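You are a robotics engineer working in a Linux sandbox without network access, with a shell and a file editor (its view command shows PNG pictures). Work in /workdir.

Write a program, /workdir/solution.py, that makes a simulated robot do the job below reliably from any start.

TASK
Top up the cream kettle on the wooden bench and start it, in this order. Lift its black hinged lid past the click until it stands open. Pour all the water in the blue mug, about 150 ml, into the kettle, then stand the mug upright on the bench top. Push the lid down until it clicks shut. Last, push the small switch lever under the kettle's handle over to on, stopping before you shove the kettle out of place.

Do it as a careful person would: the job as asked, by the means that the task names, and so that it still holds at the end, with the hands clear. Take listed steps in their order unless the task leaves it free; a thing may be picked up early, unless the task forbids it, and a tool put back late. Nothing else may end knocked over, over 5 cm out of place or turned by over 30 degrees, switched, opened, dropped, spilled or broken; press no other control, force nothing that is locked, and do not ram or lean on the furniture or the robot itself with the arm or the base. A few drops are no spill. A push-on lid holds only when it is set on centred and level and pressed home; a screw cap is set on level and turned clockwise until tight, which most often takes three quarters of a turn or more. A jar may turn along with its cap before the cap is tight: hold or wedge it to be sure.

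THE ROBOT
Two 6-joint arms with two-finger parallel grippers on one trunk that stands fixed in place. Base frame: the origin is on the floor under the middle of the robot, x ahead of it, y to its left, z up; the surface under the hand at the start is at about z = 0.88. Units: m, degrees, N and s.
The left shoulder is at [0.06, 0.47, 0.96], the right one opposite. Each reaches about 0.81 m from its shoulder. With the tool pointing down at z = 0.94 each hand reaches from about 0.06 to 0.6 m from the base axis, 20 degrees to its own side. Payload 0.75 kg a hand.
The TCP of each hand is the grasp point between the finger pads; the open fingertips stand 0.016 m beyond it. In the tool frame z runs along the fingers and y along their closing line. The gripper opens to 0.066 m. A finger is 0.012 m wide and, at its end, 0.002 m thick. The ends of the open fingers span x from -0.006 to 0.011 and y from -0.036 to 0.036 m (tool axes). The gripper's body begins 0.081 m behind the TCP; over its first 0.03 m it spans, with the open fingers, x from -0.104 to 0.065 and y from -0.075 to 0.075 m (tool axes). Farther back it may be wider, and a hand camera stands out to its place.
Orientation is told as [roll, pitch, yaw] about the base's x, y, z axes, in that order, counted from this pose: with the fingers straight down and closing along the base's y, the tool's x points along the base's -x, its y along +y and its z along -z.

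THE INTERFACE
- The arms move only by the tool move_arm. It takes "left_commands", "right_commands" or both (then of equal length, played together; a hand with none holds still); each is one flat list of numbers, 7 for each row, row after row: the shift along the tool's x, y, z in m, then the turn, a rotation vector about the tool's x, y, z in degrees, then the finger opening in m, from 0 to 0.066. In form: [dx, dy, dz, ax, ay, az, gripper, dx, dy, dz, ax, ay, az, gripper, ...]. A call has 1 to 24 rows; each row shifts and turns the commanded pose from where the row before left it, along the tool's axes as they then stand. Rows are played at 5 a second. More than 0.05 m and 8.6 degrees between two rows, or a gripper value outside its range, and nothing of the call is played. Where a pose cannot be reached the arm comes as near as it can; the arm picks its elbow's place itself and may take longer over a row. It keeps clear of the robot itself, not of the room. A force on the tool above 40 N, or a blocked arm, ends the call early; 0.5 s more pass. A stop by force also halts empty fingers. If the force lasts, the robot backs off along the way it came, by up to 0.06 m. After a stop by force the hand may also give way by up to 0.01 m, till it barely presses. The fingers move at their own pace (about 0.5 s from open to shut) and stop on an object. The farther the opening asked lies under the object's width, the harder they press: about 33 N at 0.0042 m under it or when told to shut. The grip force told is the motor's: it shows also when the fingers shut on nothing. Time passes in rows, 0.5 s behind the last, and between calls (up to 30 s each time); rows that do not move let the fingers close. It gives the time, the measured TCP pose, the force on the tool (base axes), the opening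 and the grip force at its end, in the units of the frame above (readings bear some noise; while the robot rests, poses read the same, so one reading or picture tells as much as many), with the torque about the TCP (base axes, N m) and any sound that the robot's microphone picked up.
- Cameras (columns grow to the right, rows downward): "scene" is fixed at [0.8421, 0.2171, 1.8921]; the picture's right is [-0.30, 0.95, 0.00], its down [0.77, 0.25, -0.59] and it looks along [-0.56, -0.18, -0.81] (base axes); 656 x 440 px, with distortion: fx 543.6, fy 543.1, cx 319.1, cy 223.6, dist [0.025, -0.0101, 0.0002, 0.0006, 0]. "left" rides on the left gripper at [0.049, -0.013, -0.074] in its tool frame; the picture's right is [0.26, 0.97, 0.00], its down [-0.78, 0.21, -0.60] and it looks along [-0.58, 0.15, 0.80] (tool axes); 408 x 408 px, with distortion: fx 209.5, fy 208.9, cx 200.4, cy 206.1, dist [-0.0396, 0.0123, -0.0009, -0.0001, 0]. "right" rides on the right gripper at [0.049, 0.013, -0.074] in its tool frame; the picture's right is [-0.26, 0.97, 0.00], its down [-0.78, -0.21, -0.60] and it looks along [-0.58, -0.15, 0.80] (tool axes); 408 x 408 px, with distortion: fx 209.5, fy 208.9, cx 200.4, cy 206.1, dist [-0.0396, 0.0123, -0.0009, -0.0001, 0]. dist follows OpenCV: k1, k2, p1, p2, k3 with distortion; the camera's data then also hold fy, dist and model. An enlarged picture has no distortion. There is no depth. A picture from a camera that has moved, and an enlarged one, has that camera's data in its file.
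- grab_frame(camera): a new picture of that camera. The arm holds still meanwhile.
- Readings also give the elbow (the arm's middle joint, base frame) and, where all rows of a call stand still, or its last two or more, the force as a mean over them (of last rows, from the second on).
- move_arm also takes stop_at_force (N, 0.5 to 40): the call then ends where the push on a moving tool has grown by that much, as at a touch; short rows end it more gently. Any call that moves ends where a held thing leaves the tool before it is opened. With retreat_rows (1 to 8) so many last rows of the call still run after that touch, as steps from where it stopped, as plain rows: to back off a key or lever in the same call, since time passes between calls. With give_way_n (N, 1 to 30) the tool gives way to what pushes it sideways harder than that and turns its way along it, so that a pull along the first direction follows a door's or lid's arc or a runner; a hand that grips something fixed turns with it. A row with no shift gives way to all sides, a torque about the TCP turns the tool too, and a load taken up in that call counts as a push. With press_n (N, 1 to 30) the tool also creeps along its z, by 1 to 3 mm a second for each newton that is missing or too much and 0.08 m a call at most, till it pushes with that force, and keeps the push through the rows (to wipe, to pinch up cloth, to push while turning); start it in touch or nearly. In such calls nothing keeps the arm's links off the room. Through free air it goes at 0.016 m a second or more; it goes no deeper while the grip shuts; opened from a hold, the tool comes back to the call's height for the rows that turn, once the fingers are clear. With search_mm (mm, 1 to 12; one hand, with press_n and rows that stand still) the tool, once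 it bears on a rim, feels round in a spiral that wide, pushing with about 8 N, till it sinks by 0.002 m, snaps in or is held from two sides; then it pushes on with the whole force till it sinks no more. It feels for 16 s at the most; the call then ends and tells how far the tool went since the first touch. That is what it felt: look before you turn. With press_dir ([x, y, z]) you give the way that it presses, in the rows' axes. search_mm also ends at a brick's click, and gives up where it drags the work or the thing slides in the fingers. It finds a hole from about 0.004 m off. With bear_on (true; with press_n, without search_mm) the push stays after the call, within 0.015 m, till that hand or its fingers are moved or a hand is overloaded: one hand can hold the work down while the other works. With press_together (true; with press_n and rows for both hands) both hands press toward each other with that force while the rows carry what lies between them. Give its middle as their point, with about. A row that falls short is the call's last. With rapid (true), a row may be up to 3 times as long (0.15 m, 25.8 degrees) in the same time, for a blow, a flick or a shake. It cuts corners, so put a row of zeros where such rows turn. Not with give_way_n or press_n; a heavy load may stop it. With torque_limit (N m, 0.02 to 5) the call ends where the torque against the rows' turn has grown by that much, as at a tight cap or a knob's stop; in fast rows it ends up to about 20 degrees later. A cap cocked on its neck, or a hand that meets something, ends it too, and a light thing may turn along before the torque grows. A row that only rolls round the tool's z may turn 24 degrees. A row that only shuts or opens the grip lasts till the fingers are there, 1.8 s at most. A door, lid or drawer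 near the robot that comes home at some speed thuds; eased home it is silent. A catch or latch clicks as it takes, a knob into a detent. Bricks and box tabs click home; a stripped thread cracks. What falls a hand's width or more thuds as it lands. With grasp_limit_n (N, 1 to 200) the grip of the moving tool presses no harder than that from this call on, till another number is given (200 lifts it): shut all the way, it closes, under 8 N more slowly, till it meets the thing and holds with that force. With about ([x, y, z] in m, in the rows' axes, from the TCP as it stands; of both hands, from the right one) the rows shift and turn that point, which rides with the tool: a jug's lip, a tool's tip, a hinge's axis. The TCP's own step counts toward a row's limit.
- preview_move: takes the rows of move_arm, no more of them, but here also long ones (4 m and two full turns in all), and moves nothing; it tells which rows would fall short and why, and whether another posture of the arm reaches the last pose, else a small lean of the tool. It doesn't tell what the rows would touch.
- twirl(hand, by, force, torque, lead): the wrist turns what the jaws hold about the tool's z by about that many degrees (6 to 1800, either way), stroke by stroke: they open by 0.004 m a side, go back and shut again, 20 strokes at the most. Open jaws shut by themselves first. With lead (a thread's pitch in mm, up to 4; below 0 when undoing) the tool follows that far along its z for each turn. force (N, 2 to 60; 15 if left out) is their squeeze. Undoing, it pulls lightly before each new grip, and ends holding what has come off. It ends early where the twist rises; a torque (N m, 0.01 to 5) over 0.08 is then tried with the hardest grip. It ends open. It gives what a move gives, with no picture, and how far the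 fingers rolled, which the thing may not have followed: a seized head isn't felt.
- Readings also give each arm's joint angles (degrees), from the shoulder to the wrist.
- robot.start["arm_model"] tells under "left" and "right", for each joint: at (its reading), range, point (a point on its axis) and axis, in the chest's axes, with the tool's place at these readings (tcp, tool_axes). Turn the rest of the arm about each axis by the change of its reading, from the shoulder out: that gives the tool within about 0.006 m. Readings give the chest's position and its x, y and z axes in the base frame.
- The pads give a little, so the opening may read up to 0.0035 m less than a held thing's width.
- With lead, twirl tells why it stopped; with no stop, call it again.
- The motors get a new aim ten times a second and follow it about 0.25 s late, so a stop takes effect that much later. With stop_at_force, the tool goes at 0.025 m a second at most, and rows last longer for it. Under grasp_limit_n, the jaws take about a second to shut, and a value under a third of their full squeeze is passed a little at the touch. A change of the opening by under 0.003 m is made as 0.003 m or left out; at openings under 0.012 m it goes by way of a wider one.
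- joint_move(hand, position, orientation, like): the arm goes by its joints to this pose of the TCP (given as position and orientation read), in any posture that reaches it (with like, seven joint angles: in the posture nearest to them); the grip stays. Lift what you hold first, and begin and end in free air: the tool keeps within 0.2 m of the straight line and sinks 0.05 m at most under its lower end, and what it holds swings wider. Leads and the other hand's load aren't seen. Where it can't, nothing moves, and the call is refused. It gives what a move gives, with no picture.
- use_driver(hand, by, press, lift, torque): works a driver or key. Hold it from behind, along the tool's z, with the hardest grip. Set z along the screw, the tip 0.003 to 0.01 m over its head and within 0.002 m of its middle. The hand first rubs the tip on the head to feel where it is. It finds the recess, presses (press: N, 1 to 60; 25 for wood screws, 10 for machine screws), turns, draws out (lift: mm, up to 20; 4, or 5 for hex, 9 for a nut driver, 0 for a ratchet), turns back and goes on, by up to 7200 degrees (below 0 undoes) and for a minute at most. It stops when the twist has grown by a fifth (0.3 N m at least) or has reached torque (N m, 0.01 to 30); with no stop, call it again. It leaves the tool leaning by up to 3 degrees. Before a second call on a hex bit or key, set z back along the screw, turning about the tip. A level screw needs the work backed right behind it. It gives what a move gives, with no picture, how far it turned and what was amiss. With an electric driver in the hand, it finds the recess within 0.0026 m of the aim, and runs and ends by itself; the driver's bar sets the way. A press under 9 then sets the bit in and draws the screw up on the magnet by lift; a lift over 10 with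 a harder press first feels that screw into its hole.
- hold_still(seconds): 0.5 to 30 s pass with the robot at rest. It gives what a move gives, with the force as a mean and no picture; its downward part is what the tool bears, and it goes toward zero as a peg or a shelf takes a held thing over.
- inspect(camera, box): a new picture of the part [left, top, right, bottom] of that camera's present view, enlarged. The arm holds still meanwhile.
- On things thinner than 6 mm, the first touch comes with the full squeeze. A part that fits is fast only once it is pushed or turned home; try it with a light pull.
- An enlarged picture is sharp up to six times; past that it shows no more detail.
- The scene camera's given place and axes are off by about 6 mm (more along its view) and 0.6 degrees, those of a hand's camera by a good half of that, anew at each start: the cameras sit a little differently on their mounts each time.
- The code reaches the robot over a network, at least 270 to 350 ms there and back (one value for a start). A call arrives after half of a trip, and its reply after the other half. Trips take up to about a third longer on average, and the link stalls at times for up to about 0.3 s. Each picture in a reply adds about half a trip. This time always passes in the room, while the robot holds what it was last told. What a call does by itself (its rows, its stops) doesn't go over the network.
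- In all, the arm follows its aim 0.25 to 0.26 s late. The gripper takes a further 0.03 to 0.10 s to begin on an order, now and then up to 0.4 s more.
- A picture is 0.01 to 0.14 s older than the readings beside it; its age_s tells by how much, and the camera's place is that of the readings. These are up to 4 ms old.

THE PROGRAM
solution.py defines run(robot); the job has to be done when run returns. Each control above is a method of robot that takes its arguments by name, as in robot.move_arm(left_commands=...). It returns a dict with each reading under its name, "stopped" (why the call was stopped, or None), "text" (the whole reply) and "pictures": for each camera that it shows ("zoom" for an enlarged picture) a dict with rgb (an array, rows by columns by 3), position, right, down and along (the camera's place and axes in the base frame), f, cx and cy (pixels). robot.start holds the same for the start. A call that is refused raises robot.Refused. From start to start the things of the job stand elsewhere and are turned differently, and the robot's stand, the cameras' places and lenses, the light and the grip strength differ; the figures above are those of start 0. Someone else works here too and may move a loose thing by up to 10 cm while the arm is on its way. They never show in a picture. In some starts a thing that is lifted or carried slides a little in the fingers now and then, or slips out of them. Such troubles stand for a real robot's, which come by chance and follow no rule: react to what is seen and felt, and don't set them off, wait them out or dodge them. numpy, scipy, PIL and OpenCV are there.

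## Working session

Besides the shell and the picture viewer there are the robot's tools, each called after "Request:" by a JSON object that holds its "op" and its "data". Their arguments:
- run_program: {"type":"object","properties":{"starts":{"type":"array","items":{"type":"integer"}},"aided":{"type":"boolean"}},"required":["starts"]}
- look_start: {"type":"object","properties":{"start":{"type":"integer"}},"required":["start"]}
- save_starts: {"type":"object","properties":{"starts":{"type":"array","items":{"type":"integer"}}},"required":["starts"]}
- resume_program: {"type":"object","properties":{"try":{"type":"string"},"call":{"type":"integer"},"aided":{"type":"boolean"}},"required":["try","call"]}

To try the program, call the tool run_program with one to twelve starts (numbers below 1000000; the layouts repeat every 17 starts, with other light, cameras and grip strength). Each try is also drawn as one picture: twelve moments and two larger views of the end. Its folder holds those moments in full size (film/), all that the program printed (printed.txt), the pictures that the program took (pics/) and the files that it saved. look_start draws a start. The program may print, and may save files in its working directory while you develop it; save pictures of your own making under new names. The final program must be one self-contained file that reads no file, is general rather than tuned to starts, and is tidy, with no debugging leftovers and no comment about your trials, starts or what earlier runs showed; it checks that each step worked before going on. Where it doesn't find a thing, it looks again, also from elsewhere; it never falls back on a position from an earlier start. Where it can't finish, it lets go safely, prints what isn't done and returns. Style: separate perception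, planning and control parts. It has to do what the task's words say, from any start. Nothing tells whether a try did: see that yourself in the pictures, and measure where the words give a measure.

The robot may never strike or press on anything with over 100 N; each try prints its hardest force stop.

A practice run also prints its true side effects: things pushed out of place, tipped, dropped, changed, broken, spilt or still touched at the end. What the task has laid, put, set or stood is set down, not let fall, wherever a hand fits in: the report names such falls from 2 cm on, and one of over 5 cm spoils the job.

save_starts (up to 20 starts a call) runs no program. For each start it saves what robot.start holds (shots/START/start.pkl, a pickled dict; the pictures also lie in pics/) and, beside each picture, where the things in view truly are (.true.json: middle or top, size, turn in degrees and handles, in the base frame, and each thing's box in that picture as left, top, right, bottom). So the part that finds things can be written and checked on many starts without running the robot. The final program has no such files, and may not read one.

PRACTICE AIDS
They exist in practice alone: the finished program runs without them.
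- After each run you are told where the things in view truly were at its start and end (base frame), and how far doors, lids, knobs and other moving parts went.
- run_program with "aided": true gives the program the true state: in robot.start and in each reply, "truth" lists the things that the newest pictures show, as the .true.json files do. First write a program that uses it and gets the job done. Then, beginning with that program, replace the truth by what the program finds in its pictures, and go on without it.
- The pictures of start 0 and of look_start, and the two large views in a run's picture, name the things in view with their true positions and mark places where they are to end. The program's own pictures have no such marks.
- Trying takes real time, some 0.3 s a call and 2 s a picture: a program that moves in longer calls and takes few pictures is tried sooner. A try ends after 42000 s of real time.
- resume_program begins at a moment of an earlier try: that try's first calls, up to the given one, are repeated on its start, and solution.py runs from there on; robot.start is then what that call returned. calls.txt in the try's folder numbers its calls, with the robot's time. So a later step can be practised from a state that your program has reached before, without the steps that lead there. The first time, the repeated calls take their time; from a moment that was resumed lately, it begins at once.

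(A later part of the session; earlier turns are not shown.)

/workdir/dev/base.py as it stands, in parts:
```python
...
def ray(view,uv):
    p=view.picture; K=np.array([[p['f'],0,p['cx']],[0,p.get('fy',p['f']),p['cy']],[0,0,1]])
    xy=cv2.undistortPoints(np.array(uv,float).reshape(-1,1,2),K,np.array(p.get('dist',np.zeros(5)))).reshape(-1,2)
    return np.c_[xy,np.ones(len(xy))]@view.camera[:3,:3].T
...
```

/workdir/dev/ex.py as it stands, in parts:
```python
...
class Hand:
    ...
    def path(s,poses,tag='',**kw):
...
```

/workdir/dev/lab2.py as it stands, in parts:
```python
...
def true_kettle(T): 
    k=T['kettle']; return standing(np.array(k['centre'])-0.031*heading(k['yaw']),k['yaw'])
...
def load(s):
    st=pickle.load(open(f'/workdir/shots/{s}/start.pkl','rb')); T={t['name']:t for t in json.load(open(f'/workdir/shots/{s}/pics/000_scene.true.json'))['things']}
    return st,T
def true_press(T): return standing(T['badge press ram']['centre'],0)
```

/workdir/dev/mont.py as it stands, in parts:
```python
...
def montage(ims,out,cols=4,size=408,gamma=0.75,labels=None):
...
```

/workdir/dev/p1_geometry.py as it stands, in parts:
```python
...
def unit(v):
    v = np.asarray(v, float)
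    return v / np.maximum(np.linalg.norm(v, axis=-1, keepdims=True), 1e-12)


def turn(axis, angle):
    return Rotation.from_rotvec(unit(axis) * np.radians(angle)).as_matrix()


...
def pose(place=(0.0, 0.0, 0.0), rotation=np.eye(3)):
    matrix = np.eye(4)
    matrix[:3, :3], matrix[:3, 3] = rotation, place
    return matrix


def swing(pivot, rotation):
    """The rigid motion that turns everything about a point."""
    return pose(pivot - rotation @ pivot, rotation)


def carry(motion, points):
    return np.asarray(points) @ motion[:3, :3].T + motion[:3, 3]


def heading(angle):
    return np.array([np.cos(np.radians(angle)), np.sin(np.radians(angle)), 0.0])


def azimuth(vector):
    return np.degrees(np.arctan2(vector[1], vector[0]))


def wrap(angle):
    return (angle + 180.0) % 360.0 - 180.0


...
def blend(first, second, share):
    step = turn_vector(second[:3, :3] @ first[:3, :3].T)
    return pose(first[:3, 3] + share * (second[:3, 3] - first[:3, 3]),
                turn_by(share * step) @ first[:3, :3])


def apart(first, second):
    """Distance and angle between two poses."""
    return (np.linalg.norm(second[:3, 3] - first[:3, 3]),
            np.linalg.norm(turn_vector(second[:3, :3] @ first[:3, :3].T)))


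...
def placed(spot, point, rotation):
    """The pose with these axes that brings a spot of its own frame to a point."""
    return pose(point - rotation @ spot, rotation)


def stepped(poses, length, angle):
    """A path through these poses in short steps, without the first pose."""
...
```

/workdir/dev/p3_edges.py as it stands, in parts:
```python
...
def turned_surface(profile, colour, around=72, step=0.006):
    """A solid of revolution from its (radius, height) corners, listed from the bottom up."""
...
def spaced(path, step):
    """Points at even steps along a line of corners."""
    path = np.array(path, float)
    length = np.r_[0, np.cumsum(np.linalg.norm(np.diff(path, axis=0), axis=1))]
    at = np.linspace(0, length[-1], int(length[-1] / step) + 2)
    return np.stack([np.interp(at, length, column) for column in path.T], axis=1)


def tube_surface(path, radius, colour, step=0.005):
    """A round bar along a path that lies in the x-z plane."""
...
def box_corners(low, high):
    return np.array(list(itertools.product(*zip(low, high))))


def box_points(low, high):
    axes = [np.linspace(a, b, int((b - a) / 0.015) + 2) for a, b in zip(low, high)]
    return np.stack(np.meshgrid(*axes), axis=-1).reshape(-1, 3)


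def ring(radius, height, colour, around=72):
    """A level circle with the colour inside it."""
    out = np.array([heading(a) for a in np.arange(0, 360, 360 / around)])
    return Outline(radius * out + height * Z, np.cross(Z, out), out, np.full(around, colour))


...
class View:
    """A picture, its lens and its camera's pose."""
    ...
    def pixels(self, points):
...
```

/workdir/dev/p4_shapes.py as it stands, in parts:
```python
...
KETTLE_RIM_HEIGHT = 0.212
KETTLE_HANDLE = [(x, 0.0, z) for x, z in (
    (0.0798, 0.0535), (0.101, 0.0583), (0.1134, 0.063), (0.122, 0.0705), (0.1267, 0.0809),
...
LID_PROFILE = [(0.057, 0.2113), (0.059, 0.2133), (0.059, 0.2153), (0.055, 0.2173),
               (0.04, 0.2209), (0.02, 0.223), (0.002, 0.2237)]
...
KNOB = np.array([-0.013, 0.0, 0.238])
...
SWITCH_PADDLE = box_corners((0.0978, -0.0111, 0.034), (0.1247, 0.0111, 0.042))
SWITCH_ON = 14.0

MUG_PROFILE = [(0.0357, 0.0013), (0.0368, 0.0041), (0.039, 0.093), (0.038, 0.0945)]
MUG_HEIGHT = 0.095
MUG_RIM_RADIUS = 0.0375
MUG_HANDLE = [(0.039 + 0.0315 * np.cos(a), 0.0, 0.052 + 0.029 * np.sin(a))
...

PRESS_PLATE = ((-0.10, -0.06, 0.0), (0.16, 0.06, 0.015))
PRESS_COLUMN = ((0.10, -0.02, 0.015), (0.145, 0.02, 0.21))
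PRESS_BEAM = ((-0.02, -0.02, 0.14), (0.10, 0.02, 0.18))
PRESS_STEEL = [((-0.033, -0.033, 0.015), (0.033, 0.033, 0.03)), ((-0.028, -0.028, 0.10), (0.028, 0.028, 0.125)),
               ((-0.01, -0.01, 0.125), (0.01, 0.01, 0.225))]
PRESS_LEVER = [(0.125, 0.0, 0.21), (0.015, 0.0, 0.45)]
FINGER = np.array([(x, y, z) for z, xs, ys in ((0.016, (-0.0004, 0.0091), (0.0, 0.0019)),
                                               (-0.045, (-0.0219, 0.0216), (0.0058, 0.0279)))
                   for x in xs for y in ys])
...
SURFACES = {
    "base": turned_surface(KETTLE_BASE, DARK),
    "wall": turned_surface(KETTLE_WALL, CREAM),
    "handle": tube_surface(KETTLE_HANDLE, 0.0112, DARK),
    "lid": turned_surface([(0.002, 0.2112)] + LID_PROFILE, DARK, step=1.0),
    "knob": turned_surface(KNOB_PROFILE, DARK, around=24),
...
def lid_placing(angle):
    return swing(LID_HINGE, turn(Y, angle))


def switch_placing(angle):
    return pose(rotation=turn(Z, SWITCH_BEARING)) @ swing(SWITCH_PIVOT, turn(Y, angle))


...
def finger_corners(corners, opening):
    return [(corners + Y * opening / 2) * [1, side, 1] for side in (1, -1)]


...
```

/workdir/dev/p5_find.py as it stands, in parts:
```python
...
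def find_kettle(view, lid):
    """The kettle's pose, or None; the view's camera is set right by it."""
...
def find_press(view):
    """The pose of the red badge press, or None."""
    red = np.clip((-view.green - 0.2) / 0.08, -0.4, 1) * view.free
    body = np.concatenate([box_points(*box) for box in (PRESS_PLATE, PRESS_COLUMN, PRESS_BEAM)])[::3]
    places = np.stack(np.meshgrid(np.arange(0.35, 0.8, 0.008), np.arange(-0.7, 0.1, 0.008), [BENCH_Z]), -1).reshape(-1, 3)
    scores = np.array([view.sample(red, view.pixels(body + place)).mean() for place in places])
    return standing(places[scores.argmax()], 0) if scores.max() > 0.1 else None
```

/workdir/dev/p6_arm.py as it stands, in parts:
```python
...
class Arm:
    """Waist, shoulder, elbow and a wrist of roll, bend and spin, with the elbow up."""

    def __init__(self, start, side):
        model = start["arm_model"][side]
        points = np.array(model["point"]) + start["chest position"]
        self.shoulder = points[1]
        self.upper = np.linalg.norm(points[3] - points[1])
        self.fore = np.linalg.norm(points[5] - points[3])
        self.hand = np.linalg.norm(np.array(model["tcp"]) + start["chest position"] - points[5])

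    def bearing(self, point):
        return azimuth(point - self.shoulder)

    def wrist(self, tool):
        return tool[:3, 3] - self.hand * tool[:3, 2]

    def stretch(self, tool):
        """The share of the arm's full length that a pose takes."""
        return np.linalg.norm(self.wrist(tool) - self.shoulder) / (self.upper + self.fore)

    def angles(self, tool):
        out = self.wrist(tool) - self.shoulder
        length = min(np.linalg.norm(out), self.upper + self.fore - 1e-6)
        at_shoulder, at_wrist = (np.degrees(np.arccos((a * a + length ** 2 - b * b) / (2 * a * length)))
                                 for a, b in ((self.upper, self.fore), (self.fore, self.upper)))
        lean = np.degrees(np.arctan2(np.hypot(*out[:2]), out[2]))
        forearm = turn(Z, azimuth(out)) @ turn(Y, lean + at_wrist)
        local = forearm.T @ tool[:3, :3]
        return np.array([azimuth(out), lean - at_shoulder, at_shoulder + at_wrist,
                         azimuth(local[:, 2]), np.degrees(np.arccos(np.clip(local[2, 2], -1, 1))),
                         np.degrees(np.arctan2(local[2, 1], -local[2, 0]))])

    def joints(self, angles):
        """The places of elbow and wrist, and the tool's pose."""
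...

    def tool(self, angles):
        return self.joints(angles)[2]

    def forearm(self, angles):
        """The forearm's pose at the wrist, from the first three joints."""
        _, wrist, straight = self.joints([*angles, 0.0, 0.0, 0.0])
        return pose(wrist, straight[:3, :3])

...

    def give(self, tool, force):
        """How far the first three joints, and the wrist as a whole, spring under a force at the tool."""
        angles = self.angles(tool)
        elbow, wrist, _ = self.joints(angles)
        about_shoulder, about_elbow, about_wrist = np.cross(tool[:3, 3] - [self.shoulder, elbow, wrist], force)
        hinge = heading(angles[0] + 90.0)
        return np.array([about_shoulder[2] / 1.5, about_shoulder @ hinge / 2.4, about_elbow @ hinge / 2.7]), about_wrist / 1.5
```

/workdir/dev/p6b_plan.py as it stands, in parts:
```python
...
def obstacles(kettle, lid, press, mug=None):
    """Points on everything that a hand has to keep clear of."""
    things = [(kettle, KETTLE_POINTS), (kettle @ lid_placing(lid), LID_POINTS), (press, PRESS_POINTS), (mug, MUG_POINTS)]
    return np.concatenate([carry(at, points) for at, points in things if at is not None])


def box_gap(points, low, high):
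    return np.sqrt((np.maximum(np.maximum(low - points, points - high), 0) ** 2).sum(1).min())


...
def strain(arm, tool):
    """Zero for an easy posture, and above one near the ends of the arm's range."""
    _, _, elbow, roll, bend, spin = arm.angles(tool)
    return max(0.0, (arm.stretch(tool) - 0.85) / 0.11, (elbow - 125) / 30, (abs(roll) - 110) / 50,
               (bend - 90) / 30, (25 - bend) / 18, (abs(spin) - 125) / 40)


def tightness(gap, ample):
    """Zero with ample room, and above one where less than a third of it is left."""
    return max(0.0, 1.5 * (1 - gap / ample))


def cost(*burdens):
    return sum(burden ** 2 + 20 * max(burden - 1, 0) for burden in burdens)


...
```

View /workdir/tmp/a.png

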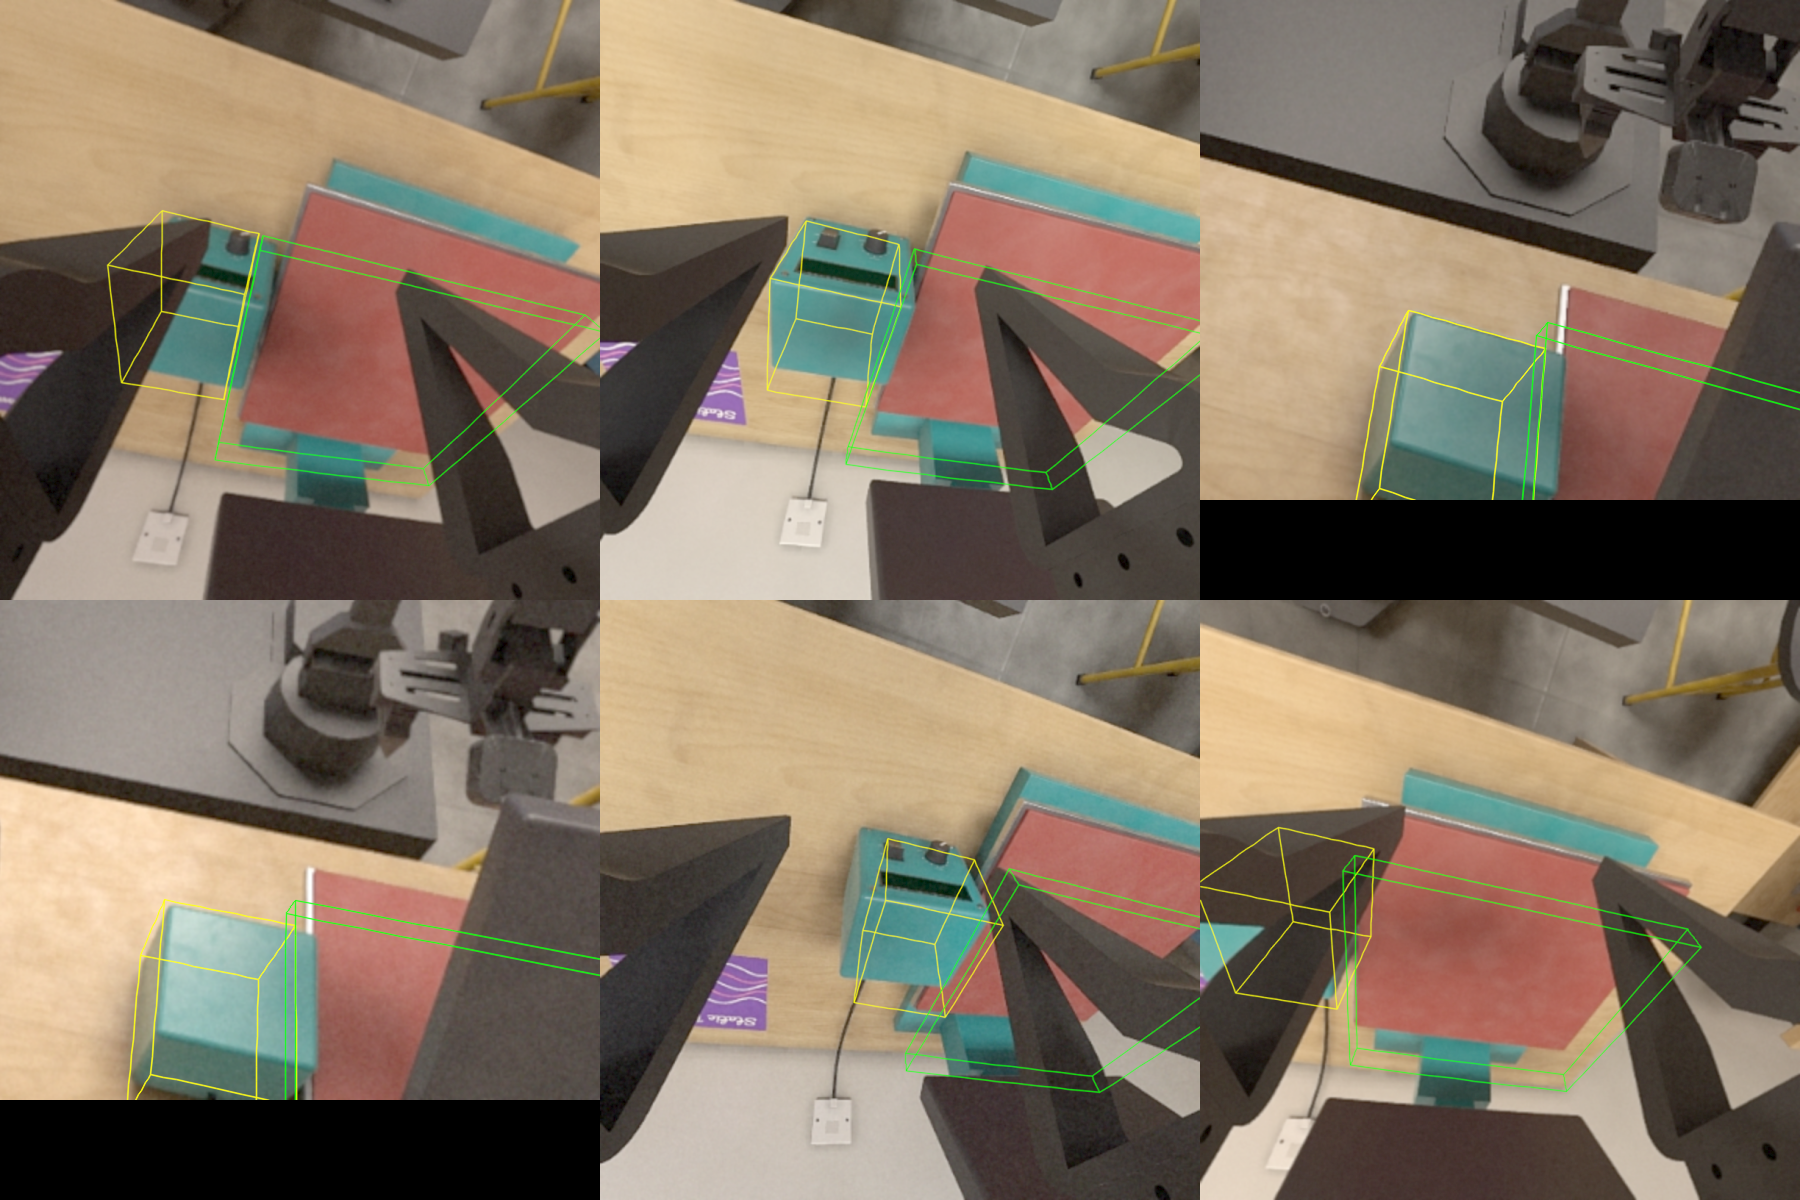

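```bash
cd /workdir/dev; cat > tsw.py <<'E'
from lab2 import *
st,T=load(0); v=View(st['pictures']['scene']); k=find_kettle(v,0); K=true_kettle(T); v.camera=K@inv(k)@v.camera
for uv in ((462,346.5),(539,368)):
    r=ray(v,[uv])[0]; print(v.eye+r*(0.41-v.eye[0])/r[0])
for uv in ((534.5,436),(452,410)):
    r=ray(v,[uv])[0]; print(v.eye+r*(1.02-v.eye[2])/r[2])
def clear2(arm,tool,points,opening):
    half=opening/2
    boxes=HAND_BOXES+[((-0.03, -half - 0.031, -0.078), (0.03, half + 0.031, -0.04)),((-0.018,-half-0.024,-0.04),(0.02,half+0.024,-0.012)),((-0.008,-half-0.012,-0.012),(0.014,half+0.012,0.016))]
    local=carry(inv(tool),points)
    g=[box_gap(local,*b) for b in boxes]
    lowest=carry(tool,np.concatenate([box_corners(*b) for b in boxes[:5]]))[:,2].min()-BENCH_Z
    return min(min(g),lowest),int(np.argmin(g+[lowest]))
def touch(kettle,rot,above,opening,r):
    tips=np.concatenate(finger_corners(FINGER[FINGER[:,2]>0],opening)); tip=tips[(tips@rot[2]).argmin()]
    return placed(tip,carry(kettle@switch_placing(0),[r,0,0.042+above]),rot)
for s in eval(sys.argv[1]):
    st,T=load(s); K=true_kettle(T); A=Arm(st,'left'); pts=obstacles(K,0,None); pts=pts[pts[:,2]<1.2]
    spot=carry(K@switch_placing(0),[0.115,0,0.042]); o=[]
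    for opening in (0.0,0.066):
      o=[]
      for sw,dip,roll in itertools.product(range(-45,1,5),range(20,56,5),range(-120,121,15)):
        rot=aim(A.bearing(spot)+sw,dip,roll); t=[touch(K,rot,a,opening,0.116) for a in (-0.011,0.025)]
        b=max(strain(A,x) for x in t)
        if b>1.35: continue
        F=np.concatenate(finger_corners(FINGER,opening)); z=carry(t[0],F)[:,2]
        if z[F[:,2]<0].min()<z.min()+0.006: continue
        room,which=min(clear2(A,x,pts,opening) for x in t); e,w,_=A.joints(A.angles(t[0])); h=min(e[2],(e[2]+2*w[2])/3)
        o.append((cost(b*0.75,tightness(room,0.035),tightness(h-1.05,0.045)),sw,dip,roll,room,which,b,A.stretch(t[1]),h))
      for x in sorted(o)[:2]: print(s,opening,np.round(x,3))
E
python3 tsw.py "(11,0,12,15,5,14,8,4)"
```

```text
[0.41   0.3445 1.0063]
[0.41   0.4731 1.0068]
[0.5299 0.4696 1.02  ]
[0.5285 0.3429 1.02  ]
11 0.0 [ 10.308 -25.     45.    -75.      0.004   1.      1.338   0.997   1.065]
11 0.0 [ 11.32  -25.     45.    -90.      0.003   1.      1.318   0.995   1.066]
11 0.066 [  7.266 -20.     30.    -90.      0.006   1.      0.923   0.952   1.068]
11 0.066 [   8.941  -25.      35.    -105.       0.005    0.       1.231    0.985    1.068]
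0 0.0 [  4.672 -25.     45.    -75.      0.01    1.      1.341   0.998   1.065]
0 0.0 [  6.208 -25.     45.    -90.      0.008   1.      1.322   0.995   1.066]
0 0.066 [   2.455  -25.      35.    -105.       0.014    1.       1.234    0.986    1.068]
0 0.066 [  3.636 -20.     40.     15.      0.013   4.      1.327   0.996   1.064]
12 0.0 [  2.229 -40.     45.    -90.      0.017   1.      1.258   0.988   1.069]
12 0.0 [  2.252 -40.     45.    -75.      0.016   1.      1.27    0.99    1.07 ]
12 0.066 [   1.806  -35.      35.    -105.       0.014    1.       1.032    0.963    1.076]
12 0.066 [   2.001  -35.      40.    -105.       0.013    1.       1.223    0.985    1.08 ]
15 0.0 [  2.763 -30.     45.    -90.      0.015   1.      1.332   0.997   1.065]
15 0.0 [  3.861 -30.     40.    -75.      0.012   1.      1.154   0.977   1.063]
15 0.066 [   2.035  -25.      35.    -105.       0.014    1.       1.124    0.974    1.073]
15 0.066 [   2.468  -30.      35.    -105.       0.015    1.       1.249    0.987    1.067]
5 0.0 [  0.939 -35.     45.    -90.      0.026   1.      0.984   0.958   1.08 ]
5 0.0 [  1.019 -35.     40.    -90.      0.026   1.      0.804   0.938   1.073]
5 0.066 [  0.975 -35.     30.    -90.      0.026   6.      0.743   0.932   1.073]
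5 0.066 [  0.998 -30.     30.    -90.      0.019   1.      0.587   0.915   1.077]
14 0.0 [  2.201 -40.     45.    -90.      0.016   1.      1.238   0.986   1.07 ]
14 0.0 [  2.206 -40.     45.    -75.      0.016   1.      1.25    0.988   1.071]
14 0.066 [   1.752  -35.      35.    -105.       0.014    1.       1.012    0.961    1.077]
14 0.066 [   1.979  -35.      40.    -105.       0.012    1.       1.204    0.982    1.081]
8 0.0 [  0.154 -45.     45.    -90.      0.027   6.      0.212   0.873   1.098]
8 0.0 [  0.162 -45.     40.    -90.      0.027   6.      0.062   0.857   1.089]
8 0.066 [  0.179 -40.     30.    -90.      0.026   1.      0.      0.831   1.092]
8 0.066 [  0.204 -45.     30.    -90.      0.026   6.      0.015   0.852   1.088]
4 0.0 [  1.938 -30.     45.    -75.      0.014   1.      1.126   0.974   1.076]
4 0.0 [  1.971 -35.     45.    -90.      0.02    1.      1.245   0.987   1.07 ]
4 0.066 [   1.527  -25.      35.    -105.       0.014    0.       0.9      0.949    1.08 ]
4 0.066 [   1.772  -30.      35.    -105.       0.014    1.       1.026    0.963    1.076]
```

```bash
cd /workdir; python3 - <<'E'
import sys; sys.path.insert(0,'dev')
from lab2 import *
ims=[];lab=[]
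for r in ('014_start0','014_start11'):
    L=pickle.load(open(f'runs/{r}/log.pkl','rb'))
    L=[l for l in L if l['side']=='left']
    for l in L[:4]+L[-1:]:
        ims.append(l['drawn']); lab.append(l['tag'])
montage(ims,'/workdir/tmp/a.png',cols=5,size=400,labels=lab)
E
```

```text
(no output)
```

View /workdir/tmp/a.png

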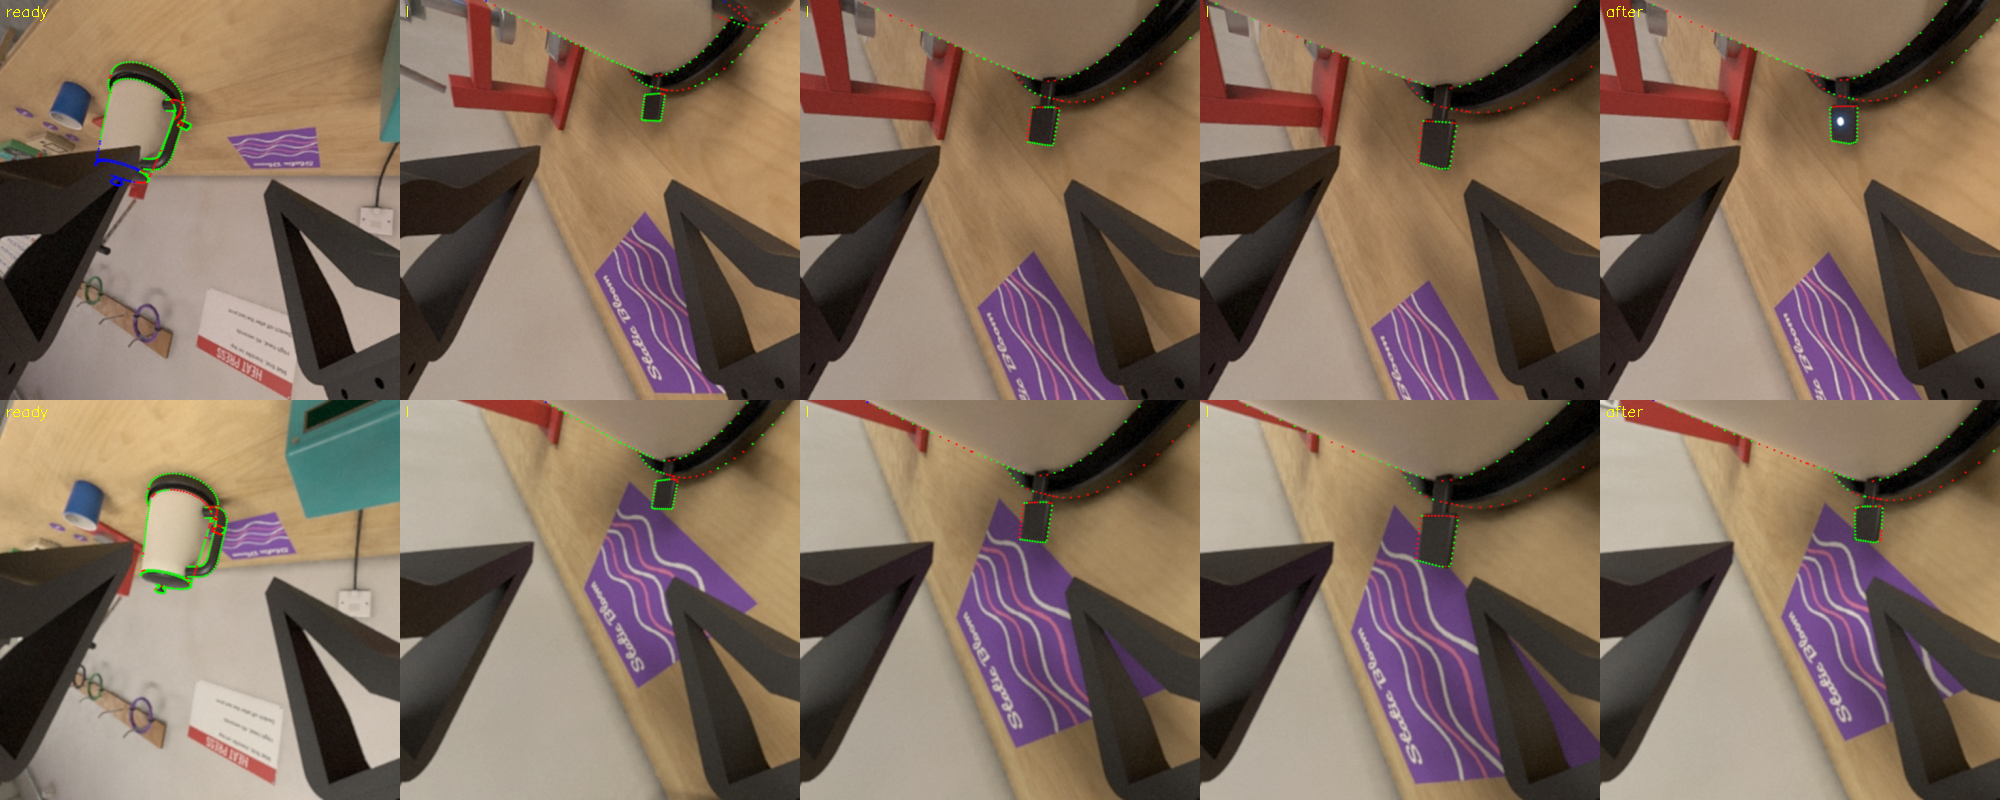

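```bash
cd /workdir/dev; cp -r /workdir/dev /workdir/tmp/dev_backup_1; python3 - <<'E'
import re
# ---- arm: carries the calibration and what is held
s=open('p6_arm.py').read()
s=s.replace('''    """Waist, shoulder, elbow and a wrist of roll, bend and spin, with the elbow up."""
''','''    """Waist, shoulder, elbow and a wrist of roll, bend and spin, with the elbow up.

    The joints give the tool's read pose; offset and twist lead from that to its true one.
    """
''')
s=s.replace('''- points[5])

    def bearing''','''- points[5])
        self.offset, self.twist = np.zeros(3), np.eye(3)

    def as_true(self, read):
        return pose(read[:3, 3] + self.offset, self.twist @ read[:3, :3])

    def as_read(self, tool):
        return pose(tool[:3, 3] - self.offset, self.twist.T @ tool[:3, :3])

    def bearing''')
s=s.replace('''    def wrist(self, tool):
        return tool[:3, 3] - self.hand * tool[:3, 2]

    def stretch(self, tool):
        """The share of the arm's full length that a pose takes."""
        return np.linalg.norm(self.wrist(tool) - self.shoulder) / (self.upper + self.fore)

    def angles(self, tool):
        out = self.wrist(tool) - self.shoulder
''','''    def wrist(self, read):
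        return read[:3, 3] - self.hand * read[:3, 2]

    def stretch(self, read):
        """The share of the arm's full length that a pose takes."""
        return np.linalg.norm(self.wrist(read) - self.shoulder) / (self.upper + self.fore)

    def angles(self, read):
        out = self.wrist(read) - self.shoulder
''').replace('local = forearm.T @ tool[:3, :3]','local = forearm.T @ read[:3, :3]')
s=s.replace('''    def tool(self, angles):
        return self.joints(angles)[2]

''','')
s=s.replace('''    def give(self, tool, force):''','''    def give(self, read, force):''').replace('''        angles = self.angles(tool)
        elbow, wrist, _ = self.joints(angles)
        about_shoulder, about_elbow, about_wrist = np.cross(tool[:3, 3]''','''        angles = self.angles(read)
        elbow, wrist, _ = self.joints(angles)
        about_shoulder, about_elbow, about_wrist = np.cross(read[:3, 3]''')
open('p6_arm.py','w').write(s)
E
cat > p6b_plan.py <<'E'
# ---------------------------------------------------------------------------
# Planning: room round the hand, and routes through it.
# ---------------------------------------------------------------------------

WIDE = 0.066
HAND_BOXES = [((-0.037, -0.075, -0.111), (0.037, 0.075, -0.078)),
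              ((0.037, -0.024, -0.095), (0.065, 0.024, -0.072)),
              ((-0.104, -0.025, -0.135), (-0.037, 0.025, -0.081)),
              ((-0.025, -0.03, -0.23), (0.025, 0.03, -0.111))]
FINGER_BOXES = [((-0.03, -0.031, -0.078), (0.03, 0.031, -0.04)),
                ((-0.018, -0.022, -0.04), (0.02, 0.022, -0.012)),
                ((-0.008, -0.012, -0.012), (0.014, 0.012, 0.016))]
MUG_HANDLE_BOX = ((0.039, -0.007, 0.017), (0.077, 0.007, 0.087))
FOREARM_RADIUS = 0.03
# The forearm's axis stays above this, and so above the machines' housings on the bench.
FOREARM_FLOOR = BENCH_Z + 0.168


def thinned(*clouds, cell=0.01):
    points = np.concatenate(clouds)
    return points[np.unique(np.round(points / cell), axis=0, return_index=True)[1]]


def surface_points(*surfaces):
    return thinned(*(surface.first[:, :3] for surface in surfaces))


KETTLE_POINTS = thinned(surface_points(SURFACES["base"], SURFACES["wall"], SURFACES["handle"]),
                        ring(0.059, KETTLE_RIM_HEIGHT, DARK).points, spaced(KETTLE_SPOUT, 0.008))
LID_POINTS = thinned(surface_points(turned_surface(LID_PROFILE, DARK)), surface_points(SURFACES["knob"]) + KNOB * X)
MUG_POINTS = surface_points(SURFACES["mug"], SURFACES["mug handle"])
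PRESS_POINTS = np.concatenate([box_points(*box) for box in PRESS_FRAME + PRESS_STEEL]
                              + [surface_points(tube_surface(PRESS_LEVER, 0.012, DARK))])


def obstacles(bench, with_mug=True):
    """Points on everything that a hand has to keep clear of."""
    things = [(bench.press, PRESS_POINTS), (bench.mug if with_mug else None, MUG_POINTS), (bench.kettle, KETTLE_POINTS),
              (bench.kettle, carry(lid_placing(bench.lid), LID_POINTS))]
    return np.concatenate([np.zeros((1, 3))] + [carry(at, points) for at, points in things if at is not None])


def box_gap(points, low, high):
    return np.sqrt((np.maximum(np.maximum(low - points, points - high), 0) ** 2).sum(1).min())


def mug_gap(mug, points):
    local = carry(inv(mug), points)
    beside = np.hypot(local[:, 0], local[:, 1]) - MUG_RADIUS
    beyond = np.abs(local[:, 2] - MUG_HEIGHT / 2) - MUG_HEIGHT / 2
    return min(np.hypot(np.maximum(beside, 0), np.maximum(beyond, 0)).min(), box_gap(local, *MUG_HANDLE_BOX))


def clearance(arm, tool, points, opening=WIDE, held=None):
    """The least distance from forearm, hand and held mug to these points, or from the hand to the bench."""
    fingers = [(low - Y * opening / 2, high + Y * opening / 2) for low, high in FINGER_BOXES]
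    local = carry(inv(tool), points)
    gaps = [box_gap(local, *box) for box in HAND_BOXES + fingers]
    elbow, wrist, _ = arm.joints(arm.angles(tool))
    share = np.clip((points - elbow) @ (wrist - elbow) / arm.fore ** 2, 0, 1)
    gaps.append(np.linalg.norm(points - elbow - share[:, None] * (wrist - elbow), axis=1).min() - FOREARM_RADIUS)
    gaps.append(carry(tool, np.concatenate([box_corners(*box) for box in HAND_BOXES]))[:, 2].min() - BENCH_Z)
    return min(gaps if held is None else gaps + [mug_gap(tool @ held, points)])


def strain(arm, tool):
    """Zero for an easy posture, and above one near the ends of the arm's range or with a low forearm."""
    read = arm.as_read(tool)
    angles = arm.angles(read)
    _, _, elbow_angle, roll, bend, spin = angles
    elbow, wrist, _ = arm.joints(angles)
    return max((arm.stretch(read) - 0.85) / 0.11, (elbow_angle - 125) / 30, (abs(roll) - 110) / 50,
               (bend - 90) / 30, (25 - bend) / 18, (abs(spin) - 125) / 40,
               tightness(0.4 * elbow[2] + 0.6 * wrist[2] - FOREARM_FLOOR, 0.045))


def tightness(gap, ample):
    """Zero with ample room, and above one where less than a third of it is left."""
    return max(0.0, 1.5 * (1 - gap / ample))


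def cost(*burdens):
    return sum(burden ** 2 + 20 * max(burden - 1, 0) for burden in burdens)


def plan_route(arm, start, goal, points, opening=WIDE, held=None):
    """Poses that lead to a goal: straight where there is room, else higher up or nearer the shoulder."""
    ample = min(0.045, *(clearance(arm, end, points, opening, held) + 0.004 for end in (start, goal)))
    usual = max(strain(arm, start), strain(arm, goal), 0.5)

    def rating(route):
        path = stepped([start, *route], 0.025, 10.0)
        length = sum(apart(*pair)[0] for pair in zip([start] + route, route))
        return cost(tightness(min(clearance(arm, tool, points, opening, held) for tool in path), ample),
                    max(max(strain(arm, tool) for tool in path) - usual, 0.0) * 2) + 0.5 * length

    straight = rating([goal])
    if straight < 0.5 * apart(start, goal)[0] + 0.1:
        return [goal]
    routes = []
    for shares, lift, inward in itertools.product(((0.0, 1.0), (0.0,), (0.5,), (1.0,)), (0.0, 0.05, 0.11), (0.0, 0.07)):
        vias = [blend(start, goal, share) for share in shares]
        top = max(start[2, 3], goal[2, 3]) + lift
        routes.append([pose((top - via[2, 3]) * Z - inward * heading(arm.bearing(via[:3, 3]))) @ via for via in vias] + [goal])
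    return min(routes + [[goal]], key=rating)


# ---------------------------------------------------------------------------
# Planning: the poses of each step.
# ---------------------------------------------------------------------------

PAD = np.array([0.004, 0.0, 0.008])
TIP_EDGE = np.array([0.009, 0.0, 0.016])
MOUTH = np.array([-0.008, 0.0, KETTLE_RIM_HEIGHT])
# The mug's tilt, how far its lip is short of the kettle's mouth, and the swerve that keeps the hand off the lid.
POUR_STAGES = [(24, 0.06, 0), (42, 0.025, 0), (52, 0.022, 5), (62, 0.02, 10),
               (74, 0.018, 15), (88, 0.015, 17), (110, 0.012, 17)]


def lookout(arm, mount, target, distance, dip):
    """The pose from which the hand's camera sees a point between the open fingers."""
    eye = mount[:3, 3]
    return placed(eye + distance * unit(TIP_EDGE - eye), target, aim(arm.bearing(target), dip))


def rim_hold(arm, kettle, above=0.0, back=0.0):
    """Shut fingers lying across the rim, in front of the lid."""
    spot = carry(kettle, [-0.049, -0.001, KETTLE_RIM_HEIGHT])
    bearing = arm.bearing(spot) + np.clip(wrap(azimuth(kettle[:, 0]) - 52 - arm.bearing(spot)), -12, 12)
    return placed(TIP_EDGE, spot + above * Z - back * heading(bearing), aim(bearing, 27))


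def knob_hold(arm, kettle, angle):
    """Pads on the knob of a lid at this angle; on its way it only pivots between them."""
    level = aim(arm.bearing(carry(kettle, KNOB)), 20)
    lid = kettle @ lid_placing(angle)
    closing = lid[:3, :3] @ kettle[:3, :3].T @ level[:, 1]
    along = unit(level[:, 2] - closing * (closing @ level[:, 2]))
    return placed(PAD, carry(lid, KNOB), np.c_[np.cross(closing, along), closing, along])


def wall_pinch(mug, bearing, dip):
    """Pads on the mug's wall, on its right side as seen along the bearing."""
    depth = np.interp(dip, [35, 60], [0.016, 0.024])
    chord = depth / np.tan(np.radians(dip - 11.6)) + 0.0095 * np.sin(np.radians(dip))
    edge = (mug[:3, 3] + (MUG_RIM_RADIUS - 0.002) * heading(bearing - 90) + (MUG_HEIGHT - depth) * Z
            + (chord / 2 - 0.0095 * np.sin(np.radians(dip))) * heading(bearing))
    return placed(TIP_EDGE, edge, aim(bearing, dip))


def lip_spot(lip_angle):
    return MUG_RIM_RADIUS * heading(lip_angle) + MUG_HEIGHT * Z


def pour_path(kettle, held, lip_angle, direction):
    """Tool poses that tip a held mug over the kettle, with its lip as low as is safe."""
    top = carry(kettle, KETTLE_POINTS[KETTLE_POINTS[:, 2] > 0.17])
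    path = []
    for tilt, short, swerve in POUR_STAGES:
        bearing = direction + swerve
        mug = placed(lip_spot(lip_angle), carry(kettle, MOUTH) + 0.028 * Z - short * heading(bearing),
                     turn(heading(bearing + 90), tilt) @ turn(Z, bearing - lip_angle))
        while mug_gap(mug, top) < 0.018 or box_gap(carry(held @ inv(mug), top), *HAND_BOXES[0]) < 0.022:
            mug = pose(0.003 * Z) @ mug
        path.append(mug @ inv(held))
    return path


class Pouring(NamedTuple):
    cost: float
    lip_angle: float
    direction: float


def plan_pouring(arm, kettle, points, held):
    """The side of the rim to pour over, and the bearing to pour along."""
    opposite = azimuth(-inv(held)[:3, 3])
    plans = []
    for aside, swerve in itertools.product((-20, 0, 20), (-10, 0, 10, 20)):
        lip_angle, direction = opposite + aside, arm.bearing(kettle[:3, 3]) + 90 + swerve + aside / 2
        path = pour_path(kettle, held, lip_angle, direction)
        drop = carry(inv(kettle) @ path[2] @ held, lip_spot(lip_angle))[2] - KETTLE_RIM_HEIGHT
        burden = cost(max(strain(arm, tool) for tool in path), abs(aside) / 45, max(drop - 0.04, 0) / 0.05,
                      tightness(min(clearance(arm, tool, points, 0.01) for tool in path), 0.035))
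        plans.append(Pouring(burden, lip_angle, direction))
    return min(plans)


class Pinch(NamedTuple):
    cost: float
    bearing: float
    dip: float


def rate_pinch(arm, mug, points, swerve, dip):
    bearing = arm.bearing(mug[:3, 3]) + swerve
    handle = wrap(azimuth(mug[:, 0]) - bearing + 90)
    tools = [pose(height * Z) @ wall_pinch(mug, bearing, dip) for height in (0.0, 0.06)]
    room = min(clearance(arm, tool, points, 0.035) for tool in tools)
    return Pinch(cost(max(strain(arm, tool) for tool in tools), tightness(room, 0.045), abs(swerve) / 120, (54 - dip) / 40,
                      max(0.0, 62 - abs(handle + 12)) / 17, max(0.0, abs(handle) - 110) / 70), bearing, dip)


def plan_pinch(arm, mug, kettle, points):
    """The grip on the mug that is clear of its handle and of all else, and pours best."""
    def with_pouring(pinch):
        return pinch.cost + plan_pouring(arm, kettle, points, inv(wall_pinch(mug, pinch.bearing, pinch.dip)) @ mug).cost

    shortlist = [pinch for dip in (38, 46, 54)
                 for pinch in sorted(rate_pinch(arm, mug, points, swerve, dip) for swerve in range(-80, 61, 10))[:3]]
    return min(shortlist, key=with_pouring)


def switch_touch(kettle, rotation, above):
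    """The lower fingertip of the open hand on the switch's paddle."""
    tips = np.concatenate(finger_corners(FINGER[FINGER[:, 2] > 0], WIDE))
    return placed(tips[(tips @ rotation[2]).argmin()], carry(kettle @ switch_placing(0), SWITCH_SPOT + above * Z), rotation)


def plan_switch(arm, kettle, points):
    """Tool axes with which the hand, on its side, comes down past the kettle's handle onto the switch."""
    def rating(rotation):
        tools = [switch_touch(kettle, rotation, above) for above in (-0.011, 0.02)]
        return cost(max(strain(arm, tool) for tool in tools),
                    tightness(min(clearance(arm, tool, points) for tool in tools), 0.024))

    bearing = arm.bearing(carry(kettle @ switch_placing(0), SWITCH_SPOT))
    return min((aim(bearing + swerve, dip, roll) for swerve, dip, roll
                in itertools.product(range(-48, -11, 3), range(27, 40, 3), (-95, -105, -115))), key=rating)


def swung_clear(arm, tool, sideways, upward):
    """A pose with the whole arm turned about its shoulder, to the left and up."""
    lift = turn(heading(arm.bearing(tool[:3, 3]) - 90), upward)
    return swing(arm.shoulder, turn(Z, sideways) @ lift) @ tool
E
python3 - <<'E'
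s=open('/workdir/dev/p4_shapes.py').read()
s=s.replace('''KETTLE_HANDLE = [''','''KETTLE_SPOUT = [(-0.04, 0.043, 0.212), (-0.08, 0.0, 0.212), (-0.04, -0.043, 0.212)]
KETTLE_HANDLE = [''')
s=s.replace('SWITCH_ON = 14.0','SWITCH_SPOT = np.array([0.116, 0.0, 0.042])\nSWITCH_ON = 14.0')
s=s.replace('MUG_HEIGHT = 0.095','MUG_HEIGHT = 0.095\nMUG_RADIUS = 0.039')
s=s.replace('''PRESS_PLATE = ((-0.10, -0.06, 0.0), (0.16, 0.06, 0.015))
PRESS_COLUMN = ((0.10, -0.02, 0.015), (0.145, 0.02, 0.21))
PRESS_BEAM = ((-0.02, -0.02, 0.14), (0.10, 0.02, 0.18))
''','''PRESS_FRAME = [((-0.10, -0.06, 0.0), (0.16, 0.06, 0.015)), ((0.10, -0.02, 0.015), (0.145, 0.02, 0.21)),
               ((-0.02, -0.02, 0.14), (0.10, 0.02, 0.18))]
''')
open('/workdir/dev/p4_shapes.py','w').write(s)
s=open('/workdir/dev/p5_find.py').read()
s=s.replace('for box in (PRESS_PLATE, PRESS_COLUMN, PRESS_BEAM)','for box in PRESS_FRAME')
open('/workdir/dev/p5_find.py','w').write(s)
E
cat > tpress.py <<'E'
from lab2 import *
ims=[]
for s in (0,4,8,1,12,13):
    st,T=load(s); v=View(st['pictures']['scene']); k=find_kettle(v,0); K=true_kettle(T); v.camera=K@inv(k)@v.camera; P=true_press(T)
    sc=3; im=cv2.resize(v.picture['rgb'],None,fx=sc,fy=sc,interpolation=cv2.INTER_CUBIC)
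    for lo,hi in PRESS_FRAME+PRESS_STEEL:
        C=carry(P,box_corners(lo,hi)); uv=(v.pixels(C)+0.5)*sc
        for i in range(8):
            for j in range(i):
                if bin(i^j).count('1')==1: cv2.line(im,tuple(uv[i].astype(int).tolist()),tuple(uv[j].astype(int).tolist()),(0,255,255),1,cv2.LINE_AA)
    uv=(v.pixels(carry(P,PRESS_LEVER))+0.5)*sc; cv2.line(im,tuple(uv[0].astype(int).tolist()),tuple(uv[1].astype(int).tolist()),(0,255,0),1)
    c=(v.pixels(carry(P,[0.03,0,0.2]))*sc).astype(int); x0=max(0,c[0]-330); y0=max(0,c[1]-370); ims.append(im[y0:y0+700,x0:x0+700])
montage(ims,'/workdir/tmp/a.png',cols=3,size=520)
E
python3 tpress.py
```

```text
(no output)
```

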